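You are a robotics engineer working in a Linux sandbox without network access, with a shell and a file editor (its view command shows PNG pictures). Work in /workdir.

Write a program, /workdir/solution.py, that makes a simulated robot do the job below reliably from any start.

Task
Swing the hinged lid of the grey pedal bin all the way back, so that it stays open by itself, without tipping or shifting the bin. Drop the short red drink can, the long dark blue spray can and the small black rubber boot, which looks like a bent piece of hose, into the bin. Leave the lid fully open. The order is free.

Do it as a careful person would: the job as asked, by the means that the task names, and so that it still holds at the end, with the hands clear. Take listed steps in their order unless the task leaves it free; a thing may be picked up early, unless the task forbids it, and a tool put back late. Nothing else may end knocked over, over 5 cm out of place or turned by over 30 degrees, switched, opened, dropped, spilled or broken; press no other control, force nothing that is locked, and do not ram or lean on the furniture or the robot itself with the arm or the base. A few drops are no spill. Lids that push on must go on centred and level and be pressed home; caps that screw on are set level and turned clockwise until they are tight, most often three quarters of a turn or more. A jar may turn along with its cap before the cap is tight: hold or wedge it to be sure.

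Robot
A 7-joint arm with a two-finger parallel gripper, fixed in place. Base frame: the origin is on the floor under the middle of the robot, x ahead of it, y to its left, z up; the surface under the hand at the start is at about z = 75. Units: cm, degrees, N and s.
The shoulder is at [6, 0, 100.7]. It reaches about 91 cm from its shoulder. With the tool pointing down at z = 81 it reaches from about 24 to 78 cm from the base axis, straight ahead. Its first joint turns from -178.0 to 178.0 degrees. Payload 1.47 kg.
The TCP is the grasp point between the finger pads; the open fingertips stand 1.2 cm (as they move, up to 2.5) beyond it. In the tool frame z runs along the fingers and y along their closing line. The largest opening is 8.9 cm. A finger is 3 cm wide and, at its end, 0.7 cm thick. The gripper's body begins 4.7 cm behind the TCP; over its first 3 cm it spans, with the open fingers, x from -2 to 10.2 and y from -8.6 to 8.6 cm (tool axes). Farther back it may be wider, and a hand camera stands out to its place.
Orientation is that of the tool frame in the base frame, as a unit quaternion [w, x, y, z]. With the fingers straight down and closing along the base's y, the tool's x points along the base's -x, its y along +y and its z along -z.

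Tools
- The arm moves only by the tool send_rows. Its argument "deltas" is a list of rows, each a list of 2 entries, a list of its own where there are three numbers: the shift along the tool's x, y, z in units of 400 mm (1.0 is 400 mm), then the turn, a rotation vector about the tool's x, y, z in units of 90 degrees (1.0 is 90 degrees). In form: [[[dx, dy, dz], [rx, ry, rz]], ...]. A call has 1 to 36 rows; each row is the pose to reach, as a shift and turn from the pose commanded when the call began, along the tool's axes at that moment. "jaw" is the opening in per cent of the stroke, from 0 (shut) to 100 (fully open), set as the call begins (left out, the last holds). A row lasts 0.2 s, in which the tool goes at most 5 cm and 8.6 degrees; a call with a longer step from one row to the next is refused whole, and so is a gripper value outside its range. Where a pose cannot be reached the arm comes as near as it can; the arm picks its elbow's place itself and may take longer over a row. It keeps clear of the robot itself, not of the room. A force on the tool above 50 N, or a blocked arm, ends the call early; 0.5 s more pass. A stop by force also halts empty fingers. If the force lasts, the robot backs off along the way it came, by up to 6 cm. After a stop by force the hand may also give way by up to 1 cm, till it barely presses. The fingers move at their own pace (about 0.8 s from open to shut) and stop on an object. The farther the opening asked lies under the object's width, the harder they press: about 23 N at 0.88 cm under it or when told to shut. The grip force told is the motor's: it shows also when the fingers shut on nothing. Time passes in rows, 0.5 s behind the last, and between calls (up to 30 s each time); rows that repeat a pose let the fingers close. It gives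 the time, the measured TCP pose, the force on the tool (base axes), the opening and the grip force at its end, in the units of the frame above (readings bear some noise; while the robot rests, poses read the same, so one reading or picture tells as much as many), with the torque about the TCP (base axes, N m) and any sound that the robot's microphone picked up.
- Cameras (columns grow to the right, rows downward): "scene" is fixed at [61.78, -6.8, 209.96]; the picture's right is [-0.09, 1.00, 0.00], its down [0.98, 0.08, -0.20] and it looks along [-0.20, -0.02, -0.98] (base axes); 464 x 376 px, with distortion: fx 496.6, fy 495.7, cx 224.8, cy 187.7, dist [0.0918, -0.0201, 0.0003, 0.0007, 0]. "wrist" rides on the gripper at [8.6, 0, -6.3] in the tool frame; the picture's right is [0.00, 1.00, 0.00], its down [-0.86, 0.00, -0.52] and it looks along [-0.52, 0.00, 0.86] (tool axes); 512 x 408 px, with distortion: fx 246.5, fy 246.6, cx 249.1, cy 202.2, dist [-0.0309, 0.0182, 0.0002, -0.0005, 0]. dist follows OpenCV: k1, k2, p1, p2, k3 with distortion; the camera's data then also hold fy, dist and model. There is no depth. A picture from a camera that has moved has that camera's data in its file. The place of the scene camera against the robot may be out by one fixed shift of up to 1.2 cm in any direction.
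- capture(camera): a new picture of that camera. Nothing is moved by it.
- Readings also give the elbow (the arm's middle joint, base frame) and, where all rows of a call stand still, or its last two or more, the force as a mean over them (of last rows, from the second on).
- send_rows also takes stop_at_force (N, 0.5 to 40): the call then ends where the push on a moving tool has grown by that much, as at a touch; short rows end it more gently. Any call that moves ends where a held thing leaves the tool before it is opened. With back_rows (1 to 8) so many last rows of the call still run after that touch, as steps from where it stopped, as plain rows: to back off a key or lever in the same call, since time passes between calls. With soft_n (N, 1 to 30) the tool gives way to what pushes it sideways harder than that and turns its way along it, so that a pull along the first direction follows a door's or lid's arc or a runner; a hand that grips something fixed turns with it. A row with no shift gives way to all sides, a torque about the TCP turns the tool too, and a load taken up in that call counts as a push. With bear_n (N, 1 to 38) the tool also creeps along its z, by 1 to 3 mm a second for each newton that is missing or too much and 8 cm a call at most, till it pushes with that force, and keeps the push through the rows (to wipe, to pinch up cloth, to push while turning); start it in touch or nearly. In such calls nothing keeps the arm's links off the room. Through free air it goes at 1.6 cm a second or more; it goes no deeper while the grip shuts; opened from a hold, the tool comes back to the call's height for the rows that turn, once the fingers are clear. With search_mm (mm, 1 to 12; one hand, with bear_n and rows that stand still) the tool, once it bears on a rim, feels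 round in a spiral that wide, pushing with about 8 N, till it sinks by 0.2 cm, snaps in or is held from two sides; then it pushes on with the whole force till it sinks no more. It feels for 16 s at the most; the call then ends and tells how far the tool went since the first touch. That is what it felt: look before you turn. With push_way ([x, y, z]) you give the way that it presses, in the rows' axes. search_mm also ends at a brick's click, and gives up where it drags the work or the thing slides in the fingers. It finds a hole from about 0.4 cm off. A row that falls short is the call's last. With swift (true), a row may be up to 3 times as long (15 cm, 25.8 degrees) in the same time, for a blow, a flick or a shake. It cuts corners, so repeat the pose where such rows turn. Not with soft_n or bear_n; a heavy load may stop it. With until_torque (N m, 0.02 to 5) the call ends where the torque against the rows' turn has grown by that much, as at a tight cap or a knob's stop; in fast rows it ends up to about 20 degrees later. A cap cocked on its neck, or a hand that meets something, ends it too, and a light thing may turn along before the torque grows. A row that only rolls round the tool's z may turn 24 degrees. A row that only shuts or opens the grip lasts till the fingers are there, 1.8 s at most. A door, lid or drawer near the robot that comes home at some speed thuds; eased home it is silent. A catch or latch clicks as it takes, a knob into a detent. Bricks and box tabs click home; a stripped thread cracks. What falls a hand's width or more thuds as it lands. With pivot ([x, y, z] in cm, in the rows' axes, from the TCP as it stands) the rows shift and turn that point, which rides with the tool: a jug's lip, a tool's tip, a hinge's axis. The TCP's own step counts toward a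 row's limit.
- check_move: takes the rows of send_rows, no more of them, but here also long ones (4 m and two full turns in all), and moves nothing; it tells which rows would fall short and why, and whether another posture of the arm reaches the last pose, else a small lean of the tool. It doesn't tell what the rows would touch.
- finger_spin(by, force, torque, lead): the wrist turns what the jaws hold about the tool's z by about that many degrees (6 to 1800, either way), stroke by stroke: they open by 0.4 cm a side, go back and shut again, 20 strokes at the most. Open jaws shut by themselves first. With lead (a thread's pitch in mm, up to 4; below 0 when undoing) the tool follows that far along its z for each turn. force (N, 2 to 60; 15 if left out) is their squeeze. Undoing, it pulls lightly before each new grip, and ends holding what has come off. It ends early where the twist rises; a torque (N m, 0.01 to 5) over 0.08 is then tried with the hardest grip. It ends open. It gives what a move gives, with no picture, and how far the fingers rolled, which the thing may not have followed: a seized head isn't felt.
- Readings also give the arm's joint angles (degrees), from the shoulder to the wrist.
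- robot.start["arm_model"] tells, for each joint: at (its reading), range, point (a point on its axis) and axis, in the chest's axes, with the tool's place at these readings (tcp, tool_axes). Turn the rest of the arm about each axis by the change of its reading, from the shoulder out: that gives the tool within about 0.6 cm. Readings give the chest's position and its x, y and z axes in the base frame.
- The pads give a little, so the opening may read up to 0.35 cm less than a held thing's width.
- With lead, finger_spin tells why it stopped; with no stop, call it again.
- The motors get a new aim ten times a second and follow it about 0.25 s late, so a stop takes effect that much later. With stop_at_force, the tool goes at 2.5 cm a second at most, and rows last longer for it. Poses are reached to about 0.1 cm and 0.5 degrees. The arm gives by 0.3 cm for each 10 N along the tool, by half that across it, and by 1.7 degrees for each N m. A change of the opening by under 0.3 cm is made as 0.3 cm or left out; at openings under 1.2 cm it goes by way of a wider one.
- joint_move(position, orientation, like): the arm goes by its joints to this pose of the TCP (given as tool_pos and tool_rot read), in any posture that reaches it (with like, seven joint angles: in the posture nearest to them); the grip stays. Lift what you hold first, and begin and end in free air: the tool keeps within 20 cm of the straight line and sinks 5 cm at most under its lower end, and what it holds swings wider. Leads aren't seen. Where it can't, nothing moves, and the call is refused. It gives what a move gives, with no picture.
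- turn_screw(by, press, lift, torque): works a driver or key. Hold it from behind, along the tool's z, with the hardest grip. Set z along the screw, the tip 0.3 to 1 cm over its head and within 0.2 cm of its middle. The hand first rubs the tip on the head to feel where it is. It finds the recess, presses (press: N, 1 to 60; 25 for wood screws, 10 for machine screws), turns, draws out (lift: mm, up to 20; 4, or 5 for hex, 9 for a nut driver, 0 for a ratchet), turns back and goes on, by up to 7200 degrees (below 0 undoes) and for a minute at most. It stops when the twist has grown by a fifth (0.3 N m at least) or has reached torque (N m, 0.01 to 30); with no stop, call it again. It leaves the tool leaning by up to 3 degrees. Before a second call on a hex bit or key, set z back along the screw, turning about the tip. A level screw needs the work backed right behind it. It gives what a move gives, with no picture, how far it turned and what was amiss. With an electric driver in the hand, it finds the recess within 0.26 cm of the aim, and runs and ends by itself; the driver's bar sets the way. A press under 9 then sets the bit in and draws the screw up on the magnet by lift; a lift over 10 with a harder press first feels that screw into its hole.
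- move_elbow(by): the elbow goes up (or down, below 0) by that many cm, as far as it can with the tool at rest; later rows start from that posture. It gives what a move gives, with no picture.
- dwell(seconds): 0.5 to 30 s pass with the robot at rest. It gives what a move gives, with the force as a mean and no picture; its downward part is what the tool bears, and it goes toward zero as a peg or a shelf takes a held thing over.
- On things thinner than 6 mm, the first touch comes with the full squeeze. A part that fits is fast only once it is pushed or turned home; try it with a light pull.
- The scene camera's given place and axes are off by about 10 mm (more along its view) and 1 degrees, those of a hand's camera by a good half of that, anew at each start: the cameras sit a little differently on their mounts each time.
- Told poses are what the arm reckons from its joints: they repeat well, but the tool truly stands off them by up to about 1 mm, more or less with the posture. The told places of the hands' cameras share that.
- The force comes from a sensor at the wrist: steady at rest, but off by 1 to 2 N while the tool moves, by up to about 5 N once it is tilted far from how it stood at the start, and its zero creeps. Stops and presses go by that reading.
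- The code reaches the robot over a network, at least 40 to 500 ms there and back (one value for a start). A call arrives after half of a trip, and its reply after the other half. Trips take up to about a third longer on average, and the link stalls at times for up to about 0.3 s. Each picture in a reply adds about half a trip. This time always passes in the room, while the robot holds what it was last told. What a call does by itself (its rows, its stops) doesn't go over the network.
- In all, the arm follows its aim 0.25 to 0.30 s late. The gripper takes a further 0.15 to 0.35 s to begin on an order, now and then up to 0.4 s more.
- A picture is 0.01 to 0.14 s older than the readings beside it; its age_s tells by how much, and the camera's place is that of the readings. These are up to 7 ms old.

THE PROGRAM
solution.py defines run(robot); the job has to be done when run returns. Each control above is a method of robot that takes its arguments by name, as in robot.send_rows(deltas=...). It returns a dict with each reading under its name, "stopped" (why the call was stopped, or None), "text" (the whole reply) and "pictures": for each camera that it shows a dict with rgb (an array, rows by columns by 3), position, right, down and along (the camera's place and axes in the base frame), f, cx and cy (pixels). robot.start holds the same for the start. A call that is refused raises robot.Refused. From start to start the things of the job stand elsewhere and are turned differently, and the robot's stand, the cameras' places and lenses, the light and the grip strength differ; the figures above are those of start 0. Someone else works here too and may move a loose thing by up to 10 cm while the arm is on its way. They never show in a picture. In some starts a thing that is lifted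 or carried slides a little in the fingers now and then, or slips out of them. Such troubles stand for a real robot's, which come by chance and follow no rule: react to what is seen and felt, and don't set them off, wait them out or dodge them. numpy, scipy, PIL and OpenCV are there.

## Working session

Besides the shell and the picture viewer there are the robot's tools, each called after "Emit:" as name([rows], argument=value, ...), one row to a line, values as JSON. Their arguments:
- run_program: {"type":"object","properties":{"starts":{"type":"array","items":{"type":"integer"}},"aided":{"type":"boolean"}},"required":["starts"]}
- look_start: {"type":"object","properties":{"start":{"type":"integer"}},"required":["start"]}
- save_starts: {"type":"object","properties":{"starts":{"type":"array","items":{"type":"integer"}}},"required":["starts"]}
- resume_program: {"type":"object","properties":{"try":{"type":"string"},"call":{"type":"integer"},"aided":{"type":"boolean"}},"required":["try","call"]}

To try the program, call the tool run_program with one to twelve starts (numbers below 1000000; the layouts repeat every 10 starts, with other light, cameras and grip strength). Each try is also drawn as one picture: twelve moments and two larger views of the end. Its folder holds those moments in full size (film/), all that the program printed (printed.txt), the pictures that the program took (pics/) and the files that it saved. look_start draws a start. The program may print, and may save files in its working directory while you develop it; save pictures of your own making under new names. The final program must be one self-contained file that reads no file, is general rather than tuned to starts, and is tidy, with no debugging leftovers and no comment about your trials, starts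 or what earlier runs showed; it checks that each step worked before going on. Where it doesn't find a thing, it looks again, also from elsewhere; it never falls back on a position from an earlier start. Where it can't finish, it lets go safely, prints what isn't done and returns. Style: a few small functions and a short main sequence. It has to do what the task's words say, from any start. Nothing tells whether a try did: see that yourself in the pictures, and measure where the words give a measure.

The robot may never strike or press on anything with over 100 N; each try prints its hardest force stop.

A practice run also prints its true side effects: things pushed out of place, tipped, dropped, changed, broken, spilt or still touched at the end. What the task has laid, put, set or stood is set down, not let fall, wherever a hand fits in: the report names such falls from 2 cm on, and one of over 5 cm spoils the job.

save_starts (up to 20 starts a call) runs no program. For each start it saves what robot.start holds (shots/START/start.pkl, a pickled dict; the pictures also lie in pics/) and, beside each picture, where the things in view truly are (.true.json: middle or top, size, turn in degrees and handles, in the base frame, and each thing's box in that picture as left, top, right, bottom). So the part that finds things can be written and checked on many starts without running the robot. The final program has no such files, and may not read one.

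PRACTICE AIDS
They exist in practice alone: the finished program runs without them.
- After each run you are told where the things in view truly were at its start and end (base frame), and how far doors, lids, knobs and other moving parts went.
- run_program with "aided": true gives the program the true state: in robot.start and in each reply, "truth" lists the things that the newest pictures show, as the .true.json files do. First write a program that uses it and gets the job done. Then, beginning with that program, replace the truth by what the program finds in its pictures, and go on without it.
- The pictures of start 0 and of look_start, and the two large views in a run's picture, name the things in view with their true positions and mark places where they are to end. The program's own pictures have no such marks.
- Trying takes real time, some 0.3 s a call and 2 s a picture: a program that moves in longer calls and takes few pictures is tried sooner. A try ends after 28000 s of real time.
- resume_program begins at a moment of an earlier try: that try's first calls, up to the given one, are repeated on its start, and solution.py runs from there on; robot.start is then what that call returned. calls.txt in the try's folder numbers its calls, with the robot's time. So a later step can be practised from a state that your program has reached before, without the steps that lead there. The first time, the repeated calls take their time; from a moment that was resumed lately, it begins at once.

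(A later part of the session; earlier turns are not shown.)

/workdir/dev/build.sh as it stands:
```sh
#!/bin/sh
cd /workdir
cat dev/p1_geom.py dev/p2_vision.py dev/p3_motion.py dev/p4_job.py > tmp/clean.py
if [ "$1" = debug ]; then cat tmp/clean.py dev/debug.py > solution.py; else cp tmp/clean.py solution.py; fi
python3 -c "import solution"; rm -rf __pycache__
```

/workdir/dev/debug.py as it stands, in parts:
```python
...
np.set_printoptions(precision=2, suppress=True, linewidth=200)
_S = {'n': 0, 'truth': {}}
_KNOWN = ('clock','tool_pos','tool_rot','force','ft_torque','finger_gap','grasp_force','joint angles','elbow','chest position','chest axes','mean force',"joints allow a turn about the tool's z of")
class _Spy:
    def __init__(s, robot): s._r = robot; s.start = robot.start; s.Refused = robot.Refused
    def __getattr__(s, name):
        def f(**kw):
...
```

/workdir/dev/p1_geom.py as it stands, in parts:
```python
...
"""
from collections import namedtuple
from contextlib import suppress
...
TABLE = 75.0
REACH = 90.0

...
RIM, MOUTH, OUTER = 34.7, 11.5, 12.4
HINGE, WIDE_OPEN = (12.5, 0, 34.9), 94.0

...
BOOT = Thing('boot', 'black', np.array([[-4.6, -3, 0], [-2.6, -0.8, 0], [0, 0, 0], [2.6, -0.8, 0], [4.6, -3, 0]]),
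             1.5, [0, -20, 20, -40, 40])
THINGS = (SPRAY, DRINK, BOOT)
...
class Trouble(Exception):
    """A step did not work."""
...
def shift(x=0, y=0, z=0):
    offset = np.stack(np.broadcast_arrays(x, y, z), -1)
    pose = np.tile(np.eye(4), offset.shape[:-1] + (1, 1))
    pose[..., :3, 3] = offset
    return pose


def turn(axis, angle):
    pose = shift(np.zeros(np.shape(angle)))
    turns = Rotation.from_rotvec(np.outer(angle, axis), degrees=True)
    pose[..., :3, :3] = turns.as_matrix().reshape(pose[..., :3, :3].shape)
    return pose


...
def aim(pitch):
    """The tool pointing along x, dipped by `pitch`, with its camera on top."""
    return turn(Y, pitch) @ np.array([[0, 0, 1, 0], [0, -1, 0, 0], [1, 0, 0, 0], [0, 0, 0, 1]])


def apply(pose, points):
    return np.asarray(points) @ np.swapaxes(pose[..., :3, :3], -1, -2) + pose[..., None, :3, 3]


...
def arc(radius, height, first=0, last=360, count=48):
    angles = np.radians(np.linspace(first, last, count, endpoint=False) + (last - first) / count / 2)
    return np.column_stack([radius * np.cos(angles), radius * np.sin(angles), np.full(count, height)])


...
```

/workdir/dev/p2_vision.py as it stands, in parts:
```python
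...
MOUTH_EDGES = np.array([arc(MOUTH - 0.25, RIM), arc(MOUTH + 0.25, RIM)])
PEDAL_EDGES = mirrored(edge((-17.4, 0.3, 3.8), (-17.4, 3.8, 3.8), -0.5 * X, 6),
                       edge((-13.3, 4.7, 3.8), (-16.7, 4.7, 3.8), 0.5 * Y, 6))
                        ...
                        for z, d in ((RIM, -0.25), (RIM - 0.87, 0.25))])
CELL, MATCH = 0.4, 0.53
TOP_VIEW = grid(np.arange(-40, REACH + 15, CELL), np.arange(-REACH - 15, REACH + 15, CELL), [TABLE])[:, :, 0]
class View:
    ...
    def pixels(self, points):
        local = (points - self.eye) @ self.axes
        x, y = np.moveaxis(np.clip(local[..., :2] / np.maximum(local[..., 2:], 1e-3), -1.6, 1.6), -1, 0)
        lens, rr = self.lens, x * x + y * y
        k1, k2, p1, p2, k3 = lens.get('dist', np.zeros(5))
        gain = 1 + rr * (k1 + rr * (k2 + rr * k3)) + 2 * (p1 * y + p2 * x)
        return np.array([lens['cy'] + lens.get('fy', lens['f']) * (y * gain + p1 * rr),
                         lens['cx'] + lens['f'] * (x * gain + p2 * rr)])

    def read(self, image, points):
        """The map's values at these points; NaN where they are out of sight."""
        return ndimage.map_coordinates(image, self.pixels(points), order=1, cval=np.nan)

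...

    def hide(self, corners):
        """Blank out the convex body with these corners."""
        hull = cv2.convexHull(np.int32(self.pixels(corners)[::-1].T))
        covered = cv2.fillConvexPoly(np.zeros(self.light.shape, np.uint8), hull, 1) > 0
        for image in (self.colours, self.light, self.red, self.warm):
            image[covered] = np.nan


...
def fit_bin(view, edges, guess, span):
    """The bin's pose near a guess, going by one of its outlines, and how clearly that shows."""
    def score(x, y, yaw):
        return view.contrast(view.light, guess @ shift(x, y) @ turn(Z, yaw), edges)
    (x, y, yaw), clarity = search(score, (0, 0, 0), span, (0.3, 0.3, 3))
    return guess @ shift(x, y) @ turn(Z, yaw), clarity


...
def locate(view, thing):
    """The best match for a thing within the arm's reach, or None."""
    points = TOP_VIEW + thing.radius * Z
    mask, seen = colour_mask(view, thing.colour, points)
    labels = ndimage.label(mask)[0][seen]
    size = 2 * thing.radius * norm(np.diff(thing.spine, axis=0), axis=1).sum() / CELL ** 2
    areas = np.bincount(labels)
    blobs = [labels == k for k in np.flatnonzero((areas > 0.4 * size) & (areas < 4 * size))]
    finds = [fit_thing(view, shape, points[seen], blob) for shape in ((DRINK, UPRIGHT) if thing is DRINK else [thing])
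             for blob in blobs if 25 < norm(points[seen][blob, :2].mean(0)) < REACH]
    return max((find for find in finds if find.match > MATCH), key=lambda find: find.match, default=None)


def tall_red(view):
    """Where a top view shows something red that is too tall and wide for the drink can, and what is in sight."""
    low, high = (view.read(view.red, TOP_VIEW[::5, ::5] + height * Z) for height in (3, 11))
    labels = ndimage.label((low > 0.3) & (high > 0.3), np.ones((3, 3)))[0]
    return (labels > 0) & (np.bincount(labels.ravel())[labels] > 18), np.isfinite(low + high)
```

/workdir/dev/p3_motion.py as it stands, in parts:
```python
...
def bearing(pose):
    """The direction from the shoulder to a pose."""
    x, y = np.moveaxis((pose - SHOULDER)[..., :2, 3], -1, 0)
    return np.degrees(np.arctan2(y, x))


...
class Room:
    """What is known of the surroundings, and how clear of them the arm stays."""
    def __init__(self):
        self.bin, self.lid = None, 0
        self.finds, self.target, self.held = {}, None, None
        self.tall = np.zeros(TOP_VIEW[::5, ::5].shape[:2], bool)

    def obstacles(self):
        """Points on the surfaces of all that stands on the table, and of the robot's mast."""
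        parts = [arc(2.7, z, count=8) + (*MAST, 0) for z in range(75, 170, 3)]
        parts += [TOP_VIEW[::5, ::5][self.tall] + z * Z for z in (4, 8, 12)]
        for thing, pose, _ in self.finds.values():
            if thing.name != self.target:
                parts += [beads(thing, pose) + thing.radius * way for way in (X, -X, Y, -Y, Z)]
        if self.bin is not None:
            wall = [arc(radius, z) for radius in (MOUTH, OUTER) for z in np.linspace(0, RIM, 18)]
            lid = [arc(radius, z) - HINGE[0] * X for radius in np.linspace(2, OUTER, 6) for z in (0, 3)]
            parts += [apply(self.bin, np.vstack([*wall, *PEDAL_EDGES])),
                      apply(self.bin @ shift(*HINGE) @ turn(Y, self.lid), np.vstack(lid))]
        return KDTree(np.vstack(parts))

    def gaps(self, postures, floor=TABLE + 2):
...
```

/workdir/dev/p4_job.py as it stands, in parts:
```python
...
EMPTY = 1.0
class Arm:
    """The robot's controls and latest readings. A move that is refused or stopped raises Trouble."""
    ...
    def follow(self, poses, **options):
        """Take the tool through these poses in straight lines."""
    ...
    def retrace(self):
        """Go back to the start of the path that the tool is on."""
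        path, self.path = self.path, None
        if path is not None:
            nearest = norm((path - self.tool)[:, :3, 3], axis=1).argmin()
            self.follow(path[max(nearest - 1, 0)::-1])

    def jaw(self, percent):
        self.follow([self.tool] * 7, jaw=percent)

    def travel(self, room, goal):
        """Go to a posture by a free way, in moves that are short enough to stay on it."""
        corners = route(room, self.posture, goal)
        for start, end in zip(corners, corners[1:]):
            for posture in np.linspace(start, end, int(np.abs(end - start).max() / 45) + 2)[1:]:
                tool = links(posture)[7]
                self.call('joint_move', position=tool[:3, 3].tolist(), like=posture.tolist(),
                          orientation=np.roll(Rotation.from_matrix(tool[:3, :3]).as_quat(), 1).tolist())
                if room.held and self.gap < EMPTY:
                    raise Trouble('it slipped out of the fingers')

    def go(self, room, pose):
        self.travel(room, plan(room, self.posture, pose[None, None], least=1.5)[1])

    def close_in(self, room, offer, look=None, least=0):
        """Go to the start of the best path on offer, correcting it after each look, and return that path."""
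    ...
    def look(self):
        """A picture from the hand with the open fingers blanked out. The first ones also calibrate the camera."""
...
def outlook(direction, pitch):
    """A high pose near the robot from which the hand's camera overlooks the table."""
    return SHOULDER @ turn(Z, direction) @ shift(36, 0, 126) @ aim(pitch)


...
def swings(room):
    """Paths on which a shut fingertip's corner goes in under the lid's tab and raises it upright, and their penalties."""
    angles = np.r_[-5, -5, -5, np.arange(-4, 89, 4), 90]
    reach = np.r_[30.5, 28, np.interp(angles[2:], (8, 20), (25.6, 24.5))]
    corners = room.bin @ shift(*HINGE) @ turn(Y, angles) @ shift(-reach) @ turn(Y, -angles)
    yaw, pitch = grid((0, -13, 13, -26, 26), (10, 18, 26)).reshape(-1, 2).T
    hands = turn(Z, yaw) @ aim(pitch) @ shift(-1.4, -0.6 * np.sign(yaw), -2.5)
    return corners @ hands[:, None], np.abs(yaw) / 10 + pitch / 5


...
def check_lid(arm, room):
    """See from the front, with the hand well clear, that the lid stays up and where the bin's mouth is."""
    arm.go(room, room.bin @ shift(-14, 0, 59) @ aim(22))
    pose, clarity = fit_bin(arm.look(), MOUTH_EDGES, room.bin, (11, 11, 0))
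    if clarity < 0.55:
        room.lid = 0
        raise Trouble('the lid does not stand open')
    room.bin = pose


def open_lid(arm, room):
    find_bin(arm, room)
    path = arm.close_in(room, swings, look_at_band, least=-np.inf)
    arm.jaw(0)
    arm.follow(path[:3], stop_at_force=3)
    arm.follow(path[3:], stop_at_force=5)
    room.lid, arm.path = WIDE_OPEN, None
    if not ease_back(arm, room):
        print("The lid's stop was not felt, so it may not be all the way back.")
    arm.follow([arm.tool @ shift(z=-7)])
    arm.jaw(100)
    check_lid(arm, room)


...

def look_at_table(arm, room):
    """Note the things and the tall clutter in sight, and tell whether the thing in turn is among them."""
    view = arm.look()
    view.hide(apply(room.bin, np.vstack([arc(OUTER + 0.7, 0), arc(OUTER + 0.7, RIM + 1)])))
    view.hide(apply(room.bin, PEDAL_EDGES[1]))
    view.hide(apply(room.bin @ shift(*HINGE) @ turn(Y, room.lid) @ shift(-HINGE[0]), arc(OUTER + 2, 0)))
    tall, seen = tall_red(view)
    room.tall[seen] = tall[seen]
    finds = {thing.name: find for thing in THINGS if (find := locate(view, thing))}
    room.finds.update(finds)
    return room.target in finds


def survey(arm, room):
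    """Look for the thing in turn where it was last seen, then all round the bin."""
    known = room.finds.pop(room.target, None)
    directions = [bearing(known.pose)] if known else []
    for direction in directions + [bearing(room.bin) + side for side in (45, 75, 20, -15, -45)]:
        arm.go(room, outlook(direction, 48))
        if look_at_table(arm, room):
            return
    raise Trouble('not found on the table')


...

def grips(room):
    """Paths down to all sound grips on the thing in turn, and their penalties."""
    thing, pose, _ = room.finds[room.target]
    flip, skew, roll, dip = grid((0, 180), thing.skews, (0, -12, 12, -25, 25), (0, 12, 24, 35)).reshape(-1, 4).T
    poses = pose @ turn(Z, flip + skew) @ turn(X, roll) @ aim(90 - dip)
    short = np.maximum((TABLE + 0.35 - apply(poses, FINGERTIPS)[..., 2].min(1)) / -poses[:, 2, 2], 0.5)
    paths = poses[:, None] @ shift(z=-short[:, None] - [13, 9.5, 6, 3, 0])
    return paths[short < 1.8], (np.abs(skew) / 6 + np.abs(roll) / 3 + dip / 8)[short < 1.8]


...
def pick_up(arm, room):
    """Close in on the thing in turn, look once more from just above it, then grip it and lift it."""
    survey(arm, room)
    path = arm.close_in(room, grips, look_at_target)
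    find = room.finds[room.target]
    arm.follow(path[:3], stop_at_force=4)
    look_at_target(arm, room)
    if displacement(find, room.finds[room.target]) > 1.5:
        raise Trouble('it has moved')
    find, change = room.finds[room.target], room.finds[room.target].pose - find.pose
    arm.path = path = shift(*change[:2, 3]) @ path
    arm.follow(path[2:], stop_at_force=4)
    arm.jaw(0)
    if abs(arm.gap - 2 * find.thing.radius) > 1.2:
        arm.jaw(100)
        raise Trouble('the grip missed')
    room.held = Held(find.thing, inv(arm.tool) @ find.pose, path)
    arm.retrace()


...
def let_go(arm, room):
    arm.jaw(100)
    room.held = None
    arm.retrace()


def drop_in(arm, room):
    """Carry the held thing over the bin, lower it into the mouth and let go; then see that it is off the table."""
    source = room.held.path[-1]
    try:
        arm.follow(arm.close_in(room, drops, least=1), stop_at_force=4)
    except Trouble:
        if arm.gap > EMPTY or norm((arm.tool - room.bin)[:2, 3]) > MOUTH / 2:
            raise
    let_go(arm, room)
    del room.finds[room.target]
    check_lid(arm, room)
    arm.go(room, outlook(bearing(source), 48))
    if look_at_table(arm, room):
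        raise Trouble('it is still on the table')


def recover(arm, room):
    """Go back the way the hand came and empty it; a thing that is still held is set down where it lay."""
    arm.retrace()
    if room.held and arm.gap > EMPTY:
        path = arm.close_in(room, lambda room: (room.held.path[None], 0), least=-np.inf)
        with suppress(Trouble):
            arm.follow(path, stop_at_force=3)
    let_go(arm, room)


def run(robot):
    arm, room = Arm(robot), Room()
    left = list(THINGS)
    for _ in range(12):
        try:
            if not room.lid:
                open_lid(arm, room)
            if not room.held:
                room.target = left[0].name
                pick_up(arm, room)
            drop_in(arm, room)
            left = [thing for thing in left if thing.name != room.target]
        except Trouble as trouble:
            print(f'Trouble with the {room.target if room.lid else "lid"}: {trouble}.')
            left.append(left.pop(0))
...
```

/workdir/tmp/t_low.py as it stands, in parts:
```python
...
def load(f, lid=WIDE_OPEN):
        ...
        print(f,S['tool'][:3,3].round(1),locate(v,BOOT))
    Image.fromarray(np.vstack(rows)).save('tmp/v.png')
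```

```bash
cd /workdir && python3 - <<'E'
import re
def sub(f, a, b):
    s=open(f).read(); assert s.count(a)==1,(f,a,s.count(a)); open(f,'w').write(s.replace(a,b))
# hide
sub('dev/p2_vision.py','''    def hide(self, corners):
        """Blank out the convex body with these corners."""
        hull = cv2.convexHull(np.int32(self.pixels(corners)[::-1].T))
        covered = cv2.fillConvexPoly(np.zeros(self.light.shape, np.uint8), hull, 1) > 0
        for image in (self.colours, self.light, self.red, self.warm):
            image[covered] = np.nan
''','''    def hide(self, points, margin=0):
        """Blank out the convex body that these points lie on, and `margin` pixels round it."""
        local = (points - self.eye) @ self.axes
        points = points[np.abs(local[:, :2]).max(1) < WIDEST * local[:, 2]]
        if len(points):
            hull = cv2.convexHull(np.int32(self.pixels(points)[::-1].T))
            covered = cv2.fillConvexPoly(np.zeros(self.light.shape, np.uint8), hull, 1)
            for image in (self.colours, self.light, self.red, self.warm):
                image[cv2.dilate(covered, None, iterations=margin) > 0] = np.nan
''')
sub('dev/p2_vision.py','1e-3), -1.6, 1.6), -1, 0)','1e-3), -WIDEST, WIDEST), -1, 0)')
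sub('dev/p2_vision.py','CELL, MATCH = 0.4, 0.53','CELL, MATCH, WIDEST = 0.4, 0.53, 1.6')
sub('dev/p3_motion.py','''        if self.bin is not None:
            wall = [arc(radius, z) for radius in (MOUTH, OUTER) for z in np.linspace(0, RIM, 18)]
            lid = [arc(radius, z) - HINGE[0] * X for radius in np.linspace(2, OUTER, 6) for z in (0, 3)]
            parts += [apply(self.bin, np.vstack([*wall, *PEDAL_EDGES])),
                      apply(self.bin @ shift(*HINGE) @ turn(Y, self.lid), np.vstack(lid))]
        return KDTree(np.vstack(parts))
''','''        return KDTree(np.vstack(parts + self.bin_parts()))
''')
sub('dev/p3_motion.py','''    def obstacles(self):
''','''    def bin_parts(self):
        """Points on the bin's wall, on its pedal and on its lid."""
        if self.bin is None:
            return []
        wall = np.vstack([arc(radius, z) for radius in (MOUTH, OUTER) for z in np.linspace(0, RIM, 18)])
        lid = np.vstack([arc(radius, z) - HINGE[0] * X for radius in np.linspace(2, OUTER, 6) for z in (0, 3)])
        return [apply(self.bin, wall), apply(self.bin, PEDAL_EDGES[1]),
                apply(self.bin @ shift(*HINGE) @ turn(Y, self.lid), lid)]

    def obstacles(self):
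''')
sub('dev/p3_motion.py','''        self.finds, self.target, self.held = {}, None, None
''','''        self.left = deque(thing.name for thing in THINGS)
        self.finds, self.target, self.held = {}, None, None
''')
sub('dev/p1_geom.py','from collections import namedtuple','from collections import deque, namedtuple')
sub('dev/p1_geom.py','HINGE, WIDE_OPEN = (12.5, 0, 34.9), 94.0','HINGE, TAB, WIDE_OPEN = (12.5, 0, 34.9), 25.7, 94.0')
f='dev/p4_job.py'
sub(f,'''        path, self.path = self.path, None
        if path is not None:
            nearest = norm((path - self.tool)[:, :3, 3], axis=1).argmin()
            self.follow(path[max(nearest - 1, 0)::-1])
''','''        if self.path is not None:
            nearest = norm((self.path - self.tool)[:, :3, 3], axis=1).argmin()
            self.follow(self.path[max(nearest - 1, 0)::-1])
            self.path = None
''')
sub(f,'''    reach = np.r_[30.5, 28, np.interp(angles[2:], (8, 20), (25.6, 24.5))]
''','''    reach = TAB + np.r_[4.8, 2.4, np.zeros(len(angles) - 2)]
''')
sub(f,'''    arm.go(room, room.bin @ shift(-14, 0, 59) @ aim(22))
    pose, clarity = fit_bin(arm.look(), MOUTH_EDGES, room.bin, (11, 11, 0))
    if clarity < 0.55:
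        room.lid = 0
        raise Trouble('the lid does not stand open')
    room.bin = pose
''','''    for back, pitch in ((14, 22), (8, 40)):
        arm.go(room, room.bin @ shift(-back, 0, 59) @ aim(pitch))
        pose, clarity = fit_bin(arm.look(), MOUTH_EDGES, room.bin, (11, 11, 0))
        if clarity > 0.55:
            room.bin = pose
            return
    room.lid = 0
    raise Trouble('the lid does not stand open')
''')
sub(f,'''    arm.jaw(100)
    check_lid(arm, room)
''','''    arm.jaw(100)
''')
sub(f,'''    view.hide(apply(room.bin, np.vstack([arc(OUTER + 0.7, 0), arc(OUTER + 0.7, RIM + 1)])))
    view.hide(apply(room.bin, PEDAL_EDGES[1]))
    view.hide(apply(room.bin @ shift(*HINGE) @ turn(Y, room.lid) @ shift(-HINGE[0]), arc(OUTER + 2, 0)))
''','''    for part in room.bin_parts():
        view.hide(part, margin=5)
''')
sub(f,'''    """Close in on the thing in turn, look once more from just above it, then grip it and lift it."""
''','''    """Close in on the next thing, look once more from just above it, then grip it and lift it."""
    room.target = room.left[0]
''')
s=open(f).read()
s=s[:s.index('def drop_in')]+'''def drop_in(arm, room):
    """Carry the held thing over the bin, lower it into the mouth and let go; then see that it is off the table."""
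    source = room.held.path[-1]
    try:
        arm.follow(arm.close_in(room, drops, least=1), stop_at_force=4)
    except Trouble:
        if arm.gap > EMPTY or norm((arm.tool - room.bin)[:2, 3]) > MOUTH / 2:
            raise
    let_go(arm, room)
    arm.go(room, outlook(bearing(source), 48))
    if look_at_table(arm, room):
        raise Trouble('it is still on the table')
    del room.finds[room.target]
    room.left.remove(room.target)


def free_hand(arm, room):
    """Go back the way the hand came and open it; a thing that is still held is set down where it lay."""
    with suppress(Trouble):
        arm.retrace()
    arm.path = None
    if room.held and arm.gap > EMPTY:
        path = arm.close_in(room, lambda room: (room.held.path[None], 0), least=-np.inf)
        with suppress(Trouble):
            arm.follow(path, stop_at_force=3)
    let_go(arm, room)


def run(robot):
    arm, room = Arm(robot), Room()
    for _ in range(15):
        try:
            free_hand(arm, room)
            if not room.lid:
                open_lid(arm, room)
            check_lid(arm, room)
            if not room.left:
                return
            pick_up(arm, room)
            drop_in(arm, room)
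        except Trouble as trouble:
            print(f'Trouble with the {room.target if room.lid else "lid"}: {trouble}.')
            room.left.rotate(-1)
    with suppress(Trouble):
        free_hand(arm, room)
    print('Not done:', ', '.join(['lid'] * (not room.lid) + list(room.left)))
'''
open(f,'w').write(s)
# debug -> log file
s=open('dev/debug.py').read()
s=s.replace("_S = {'n': 0, 'truth': {}}","""_S = {'n': 0, 'truth': {}}
import builtins
def print(*a):
    with open('log.txt', 'a') as f: builtins.print(*a, file=f)
    if str(a[0]).startswith(('Trouble', 'Not done', 'The lid')): builtins.print(str(' '.join(map(str, a)))[:110])""")
open('dev/debug.py','w').write(s)
E
grep -n "room.target\|finds" dev/p4_job.py | head -40; sed -i 's/^    B=S\[.bin.\]/    room=Room(); room.bin=S["bin"]; room.lid=lid\n    for p in room.bin_parts(): v.hide(p,5)/; /v.hide(apply(B/d' tmp/t_low.py; dev/build.sh debug; cat > tmp/t_snaps.py <<'E'
import sys; sys.argv=sys.argv[:1]+sys.argv[1:]
__name__='x'
exec(open('tmp/t_low.py').read())
names={'spray can':'spray can','drink can':'drink can','boot':'bent boot'}
for d in sys.argv[1:]:
    for f in sorted(glob.glob(d+'/snap*look_at_table.pkl')):
        S,v=load(f)
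        o=[]
        for th in THINGS:
            t=[t for t in S['truth'] if t['name']==names[th.name]]
            fd=locate(v,th)
            c=np.array(t[0]['centre']) if t else None
            inbin=t and norm(c[:2]-S['bin'][:2,3])<12
            if t and not inbin:
                p=v.pixels(c[None])[:,0]
                near=norm(c[:2]-S['tool'][:2,3])<9
                if fd is None: o.append(f"{th.name[:5]}:MISS{'!!!' if near else ''}@{p.round().astype(int)}")
                else:
                    e=fd.pose[:2,3]-c[:2]-(fd.pose[:2,1]*1.8 if th is BOOT else 0)
                    o.append(f"{th.name[:5]}:{fd.match:.2f}/{norm(e):.1f}{'*' if near else ''}{' WRONG' if norm(e)>2.5 else ''}")
            elif fd is not None: o.append(f"{th.name[:5]}:FALSE {fd.match:.2f} {fd.pose[:2,3].round()}")
        print(f[9:26],f"z={S['tool'][2,3]:.0f}",*o)
E
python3 tmp/t_snaps.py runs/011_start{1,2,3,4,5,6,7,8,9,10} > tmp/snaps.txt; grep -c . tmp/snaps.txt; grep "FALSE\|WRONG\|!!!" tmp/snaps.txt; echo; grep "z=8[0-7]" tmp/snaps.txt | head -50
```

```text
181:    finds = {thing.name: find for thing in THINGS if (find := locate(view, thing))}
182:    room.finds.update(finds)
183:    return room.target in finds
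188:    known = room.finds.pop(room.target, None)
204:    thing, pose, _ = room.finds[room.target]
220:    room.target = room.left[0]
223:    find = room.finds[room.target]
226:    if displacement(find, room.finds[room.target]) > 1.5:
228:    find, change = room.finds[room.target], room.finds[room.target].pose - find.pose
270:    del room.finds[room.target]
271:    room.left.remove(room.target)
299:            print(f'Trouble with the {room.target if room.lid else "lid"}: {trouble}.')
162
start2/snap_30_wr z=91 spray:0.78/4.4 WRONG drink:MISS@[274 123] boot:0.85/0.5*
start2/snap_41_wr z=92 drink:0.92/0.5* boot:FALSE 0.64 [34. 18.]
start2/snap_42_wr z=91 drink:0.92/0.6* boot:FALSE 0.66 [36. 16.]
start2/snap_43_wr z=91 drink:0.94/0.4* boot:FALSE 0.70 [35. 16.]
start2/snap_44_wr z=85 drink:0.93/0.6* boot:FALSE 0.63 [36. 17.]
start4/snap_09_wr z=92 spray:MISS@[-318 -272] drink:0.93/0.4* boot:0.56/34.8 WRONG
start4/snap_10_wr z=85 spray:MISS@[-318 -272] drink:0.93/0.5* boot:0.64/34.5 WRONG
start5/snap_11_wr z=92 spray:FALSE 0.68 [27.  2.] drink:0.94/0.6* boot:MISS@[  70 -169]
start5/snap_12_wr z=85 spray:FALSE 0.74 [31.  3.] drink:0.92/0.4* boot:MISS@[  89 -167]
start5/snap_16_wr z=91 spray:FALSE 0.65 [31. 33.] boot:0.83/0.3*
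start7/snap_32_wr z=91 spray:0.68/8.7 WRONG boot:0.81/0.1*
start7/snap_33_wr z=84 spray:0.64/6.7 WRONG boot:0.80/0.2*
start8/snap_28_wr z=85 spray:MISS@[-318 -272] drink:0.90/0.4* boot:0.67/17.7 WRONG

start1/snap_07_wr z=84 spray:0.78/0.4* drink:MISS@[ 150 -163] boot:MISS@[ 497 -198]
start1/snap_12_wr z=85 drink:0.94/0.5* boot:MISS@[281 390]
start1/snap_17_wr z=84 boot:0.84/0.1*
start2/snap_32_wr z=84 spray:MISS@[410 388] drink:MISS@[353 104] boot:0.85/0.7*
start2/snap_37_wr z=84 spray:0.88/0.3* drink:MISS@[444 170]
start2/snap_44_wr z=85 drink:0.93/0.6* boot:FALSE 0.63 [36. 17.]
start3/snap_19_wr z=85 spray:MISS@[-308 -244] drink:0.78/0.5* boot:MISS@[288  15]
start3/snap_24_wr z=84 spray:MISS@[-318 -272] boot:0.83/0.1*
start3/snap_29_wr z=84 spray:0.91/0.5*
start4/snap_07_wr z=84 spray:0.90/0.3* drink:MISS@[627  61] boot:MISS@[ 493 -157]
start4/snap_10_wr z=85 spray:MISS@[-318 -272] drink:0.93/0.5* boot:0.64/34.5 WRONG
start4/snap_16_wr z=84 spray:MISS@[-317  768] boot:0.85/0.1*
start4/snap_21_wr z=84 spray:0.93/0.1*
start5/snap_07_wr z=84 spray:0.89/0.2* drink:MISS@[351 -24] boot:MISS@[-304 -233]
start5/snap_12_wr z=85 spray:FALSE 0.74 [31.  3.] drink:0.92/0.4* boot:MISS@[  89 -167]
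start5/snap_17_wr z=84 boot:0.85/0.5*
start6/snap_07_wr z=84 spray:0.92/0.4* drink:MISS@[455  53] boot:MISS@[ 165 -163]
start6/snap_12_wr z=85 drink:0.90/0.4* boot:MISS@[-318 -272]
start6/snap_17_wr z=84 boot:0.83/0.4*
start7/snap_28_wr z=85 spray:MISS@[   5 -108] drink:0.79/0.3* boot:MISS@[-318 -272]
start7/snap_33_wr z=84 spray:0.64/6.7 WRONG boot:0.80/0.2*
start7/snap_38_wr z=84 spray:0.88/0.1*
start8/snap_28_wr z=85 spray:MISS@[-318 -272] drink:0.90/0.4* boot:0.67/17.7 WRONG
start8/snap_33_wr z=84 spray:MISS@[-264  614] boot:0.85/0.0*
start8/snap_38_wr z=84 spray:0.89/0.4*
start9/snap_07_wr z=83 spray:0.89/0.2* drink:MISS@[606 226] boot:MISS@[ 724 -273]
start9/snap_12_wr z=84 drink:0.95/0.3* boot:MISS@[-318 -272]
start9/snap_17_wr z=84 boot:0.85/0.2*
start10/snap_10_w z=85 spray:MISS@[-144  709] drink:0.92/0.3* boot:0.82/0.3
start10/snap_16_w z=84 spray:MISS@[223   1] boot:0.83/0.1*
start10/snap_19_w z=84 spray:0.86/0.3* boot:MISS@[301 149]
start10/snap_25_w z=84 boot:0.83/0.2*
start10/snap_29_w z=84 boot:0.83/0.2*
start10/snap_33_w z=84 boot:0.83/0.0*
start10/snap_38_w z=84 boot:0.82/0.0*
start10/snap_42_w z=84 boot:0.83/0.1*
start10/snap_47_w z=84 boot:0.83/0.0*
start10/snap_51_w z=84 boot:0.83/0.1*
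start10/snap_56_w z=84 boot:0.84/0.2*
```

```bash
cd /workdir && cat > tmp/t_show.py <<'E'
import sys
__name__='x'
exec(open('tmp/t_low.py').read())
ims=[]
for f in sys.argv[1:]:
    f=glob.glob(f+'*')[0]
    S,v=load(f); im=S['pic']['rgb'].copy()
    for th,c in zip(THINGS,((0,255,255),(0,255,0),(255,0,255))):
        fd=locate(v,th)
        if fd:
            p=v.pixels(apply(fd.pose,fd.thing.spine))[::-1].T
            cv2.polylines(im,[np.int32(p)],False,c,2); cv2.putText(im,f'{fd.match:.2f}',tuple(np.int32(p[0]).clip(20,380)),0,0.6,c,2)
    ims.append(im)
while len(ims)%3: ims.append(ims[0]*0)
Image.fromarray(np.vstack([np.hstack(ims[i:i+3]) for i in range(0,len(ims),3)])).save('tmp/v.png')
E
R=runs/011_start; python3 tmp/t_show.py ${R}2/snap_30 ${R}2/snap_43 ${R}4/snap_10 ${R}5/snap_11 ${R}5/snap_12 ${R}5/snap_16 ${R}7/snap_32 ${R}7/snap_33 ${R}8/snap_28; grep "z=126" tmp/snaps.txt | grep -o "[a-z]*:[0-9.]*/[0-9.]*" | awk -F'[:/]' '{n[$1]++; if(!($1 in m)||$2<m[$1])m[$1]=$2; if($3>e[$1])e[$1]=$3} END{for(k in n)print k,n[k],m[k],e[k]}'; grep "z=126" tmp/snaps.txt | grep MISS | head -40
```

```text
drink 23 0.90 0.9
spray 32 0.78 1.2
boot 46 0.70 0.9
start1/snap_09_wr z=126 drink:0.92/0.6 boot:MISS@[233 147]
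start10/snap_34_w z=126 boot:MISS@[294 417]
start10/snap_43_w z=126 boot:MISS@[301 422]
start10/snap_52_w z=126 boot:MISS@[303 424]
```

View /workdir/tmp/v.png

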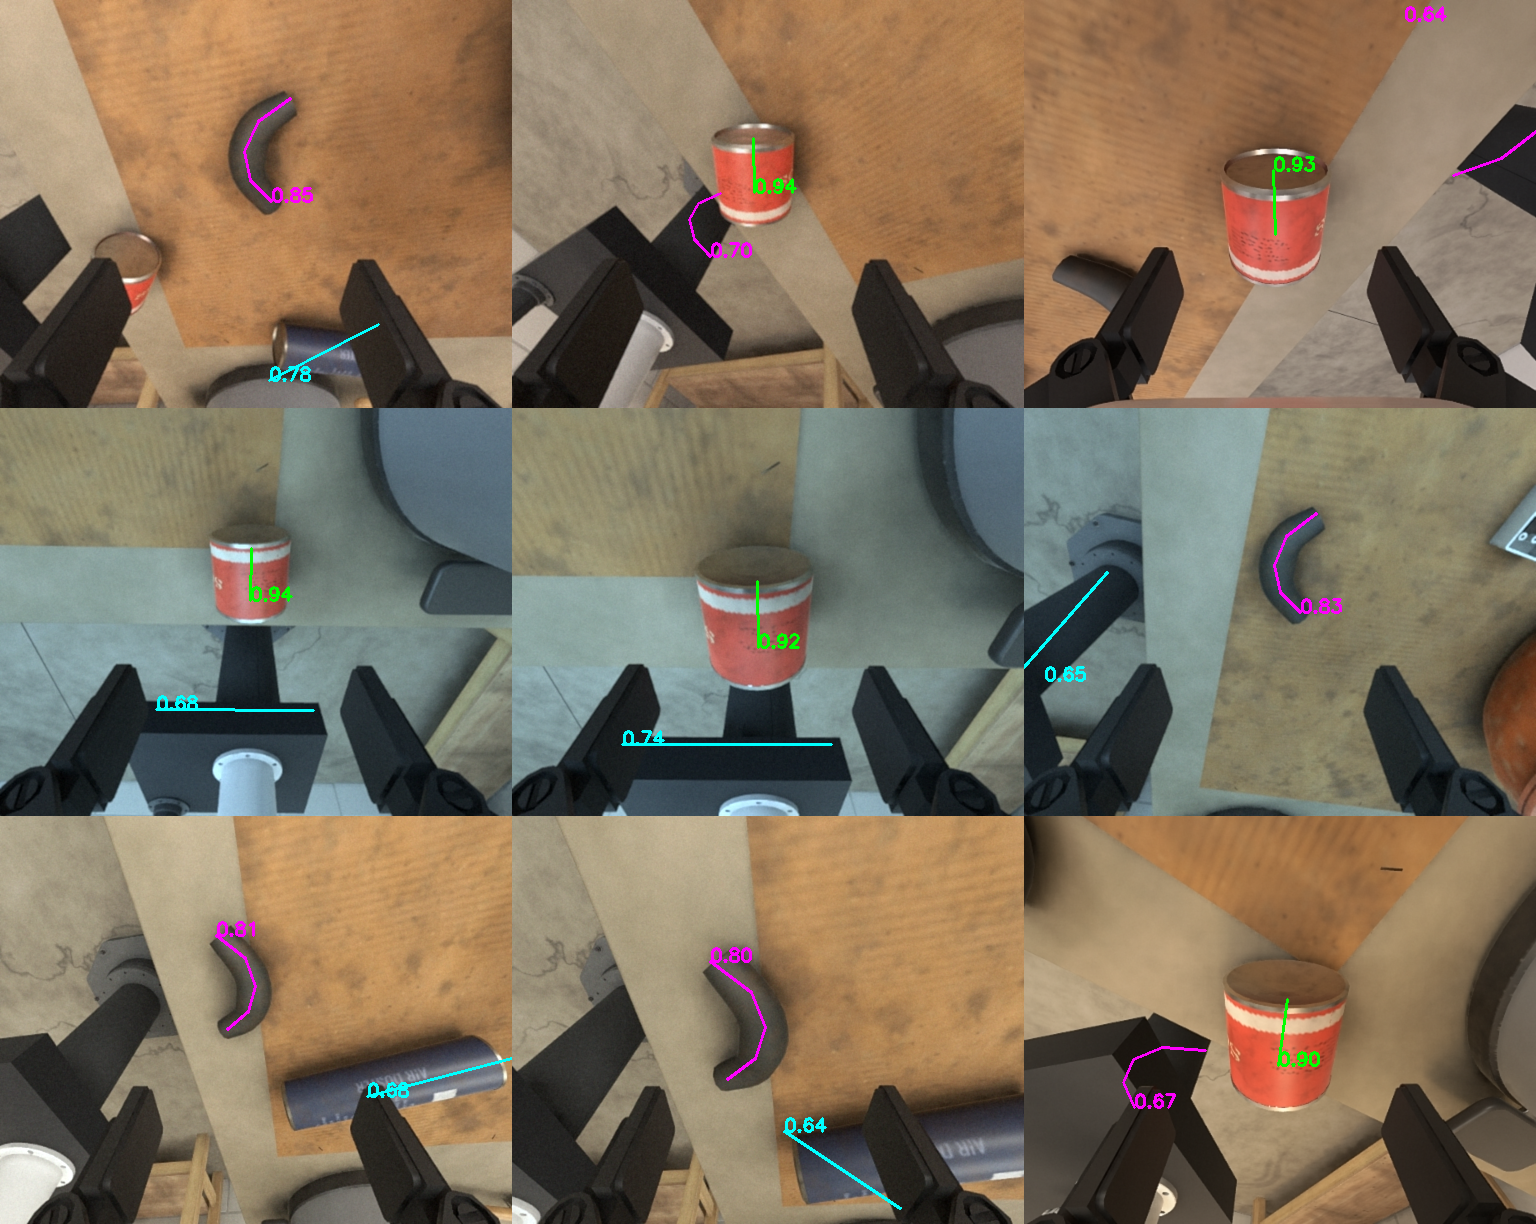

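```bash
cd /workdir && python3 tmp/t_low.py runs/011_start1/snap_09* runs/011_start1/snap_05* | grep -c Find; python3 - <<'E'
import json,glob,numpy as np
for s in range(10):
    T=json.load(open(glob.glob(f'/workdir/shots/{s}/pics/*scene*.true.json')[0])) if glob.glob(f'/workdir/shots/{s}/pics/*scene*.true.json') else json.load(open(glob.glob(f'/workdir/shots/{s}/**/*scene*.true.json',recursive=True)[0]))
    T=T if isinstance(T,list) else T.get('things',T)
    print(s,[(t['name'][:9],[round(x) for x in t.get('centre',t.get('top'))[:2]], round(float(np.hypot(*t.get('centre',t.get('top'))[:2])))) for t in T if t['name'] not in('pedal','waste bin','pedal bin')])
E
```

```text
1
0 [('pedal bin', [60, -25], 65), ('drink can', [41, 12], 43), ('bent boot', [53, 11], 54), ('spray can', [66, 19], 68)]
1 [('pedal bin', [60, -15], 62), ('drink can', [60, 30], 67), ('bent boot', [45, 30], 54), ('spray can', [59, 6], 59)]
2 [('pedal bin', [60, -20], 63), ('drink can', [45, 18], 49), ('bent boot', [61, 29], 68), ('spray can', [71, 0], 71)]
3 [('pedal bin', [55, -25], 60), ('drink can', [47, 5], 47), ('bent boot', [43, 26], 50), ('spray can', [71, 6], 71)]
4 [('pedal bin', [28, -56], 63), ('drink can', [45, -26], 52), ('bent boot', [63, -21], 66), ('spray can', [58, -57], 82)]
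5 [('pedal bin', [60, -20], 63), ('drink can', [46, 0], 46), ('bent boot', [52, 44], 68), ('spray can', [65, 23], 69)]
6 [('pedal bin', [60, -15], 62), ('drink can', [57, 13], 59), ('bent boot', [66, 41], 77), ('spray can', [80, 10], 81)]
7 [('pedal bin', [60, -20], 63), ('drink can', [72, 2], 72), ('bent boot', [45, 28], 54), ('spray can', [59, 16], 61)]
8 [('pedal bin', [56, 21], 60), ('drink can', [31, 24], 39), ('bent boot', [19, 38], 42), ('spray can', [26, 55], 60)]
9 [('pedal bin', [60, 25], 65), ('drink can', [45, 38], 59), ('bent boot', [28, 56], 62), ('spray can', [62, 52], 81)]
```

View /workdir/tmp/v.png

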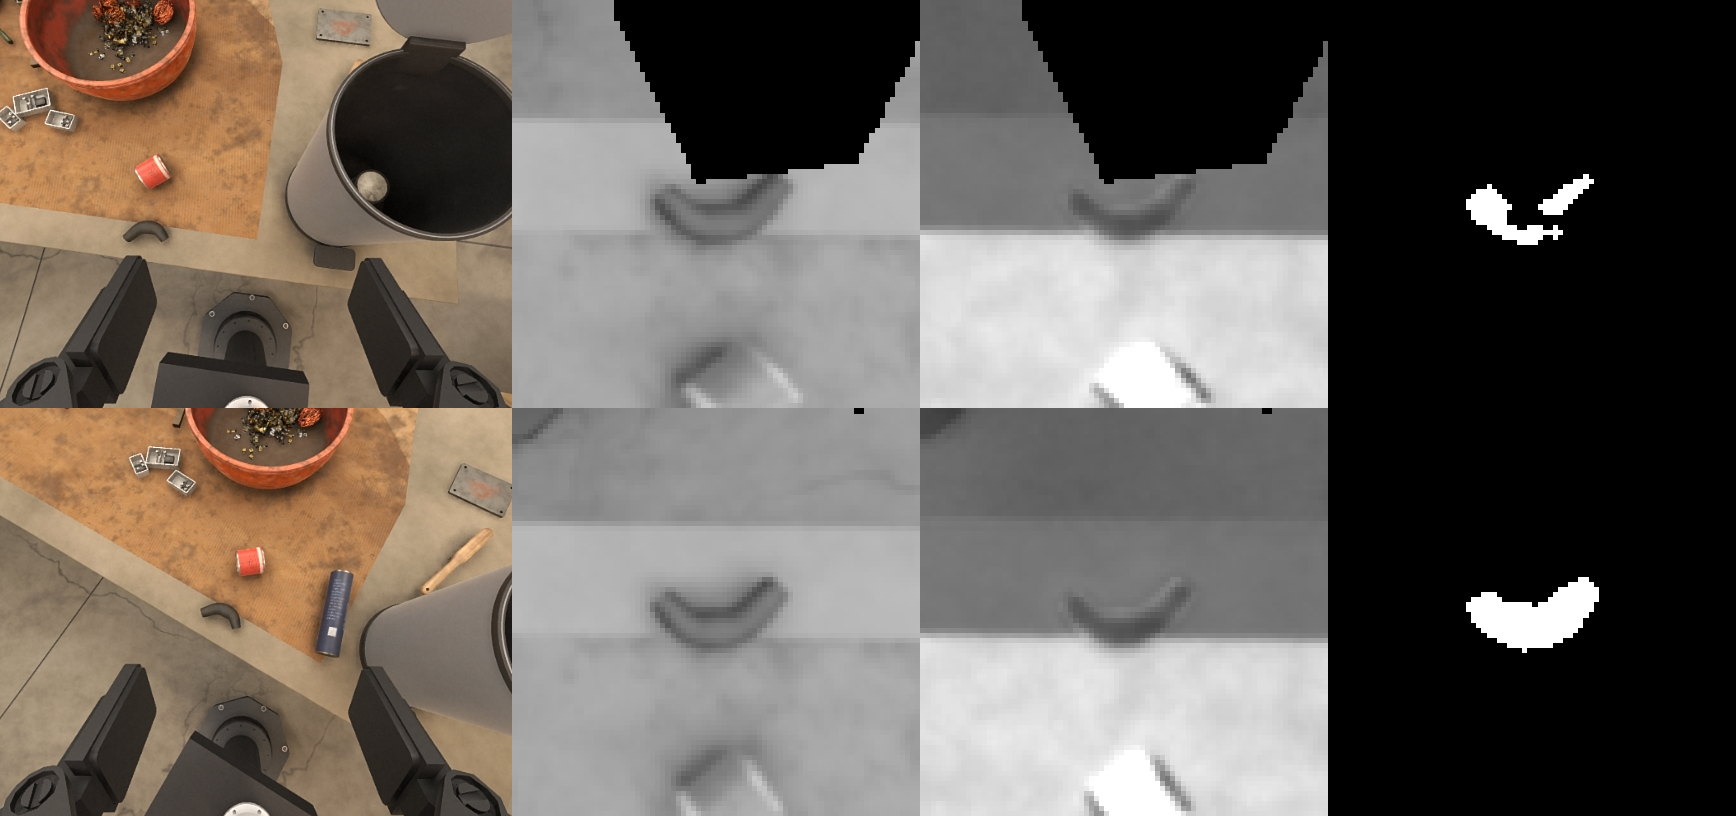

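```bash
cd /workdir && python3 - <<'E'
def sub(f, a, b):
    s=open(f).read(); assert s.count(a)==1,(f,a,s.count(a)); open(f,'w').write(s.replace(a,b))
sub('dev/p2_vision.py','if 25 < norm(','if NEAREST < norm(')
sub('dev/p1_geom.py','REACH = 90.0','NEAREST, REACH = 30.0, 90.0')
f='dev/p4_job.py'
s=open(f).read()
a=s.index('def look_at_table'); b=s.index('def grips')
s=s[:a]+'''ALL_ROUND = (45, 75, 20, -15, -45)


def look_at_table(arm, room, names):
    """Note the named things and the tall clutter in sight, and tell whether the thing in turn is among them."""
    view = arm.look()
    for part in room.bin_parts():
        view.hide(part, margin=5)
    tall, seen = tall_red(view)
    room.tall[seen] = tall[seen]
    finds = {thing.name: find for thing in THINGS if thing.name in names and (find := locate(view, thing))}
    room.finds.update(finds)
    return room.target in finds


def survey(arm, room, sides):
    """Tell whether the thing in turn shows where it was last seen, or else at these angles from the bin."""
    known = room.finds.pop(room.target, None)
    for direction in ([bearing(known.pose)] if known else []) + [bearing(room.bin) + side for side in sides]:
        with suppress(Trouble):
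            arm.go(room, outlook(direction, 48))
        if look_at_table(arm, room, room.left):
            return True
    return False


def look_at_target(arm, room):
    if not look_at_table(arm, room, [room.target]):
        raise Trouble('no longer where it was seen')


'''+s[b:]
open(f,'w').write(s)
sub(f,'''    survey(arm, room)
''','''    if not survey(arm, room, ALL_ROUND):
        raise Trouble('not found on the table')
''')
s=open(f).read()
a=s.index('def drop_in'); b=s.index('def run')
s=s[:a]+'''def drop_in(arm, room):
    """Carry the held thing over the bin, lower it into the mouth and let go; then see that it is off the table."""
    sides = ()
    try:
        arm.follow(arm.close_in(room, drops, least=1), stop_at_force=4)
    except Trouble:
        if arm.holds() or norm((arm.tool - room.bin)[:2, 3]) > MOUTH:
            raise
        sides = ALL_ROUND
    let_go(arm, room)
    if survey(arm, room, sides):
        raise Trouble('it is still on the table')
    room.left.remove(room.target)


def free_hand(arm, room):
    """Go back the way the hand came and open it; a thing that is still held is set down where it lay."""
    with suppress(Trouble):
        arm.retrace()
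    arm.path = None
    if room.held and arm.holds():
        path = arm.close_in(room, lambda room: (room.held.path[None], 0), least=-np.inf)
        with suppress(Trouble):
            arm.follow(path, stop_at_force=3)
    let_go(arm, room)


'''+s[b:]
open(f,'w').write(s)
sub(f,'''    def travel(self''','''    def holds(self):
        self.jaw(0)
        return self.gap > EMPTY

    def travel(self''')
E
dev/build.sh debug
```

```text
(no output)
```

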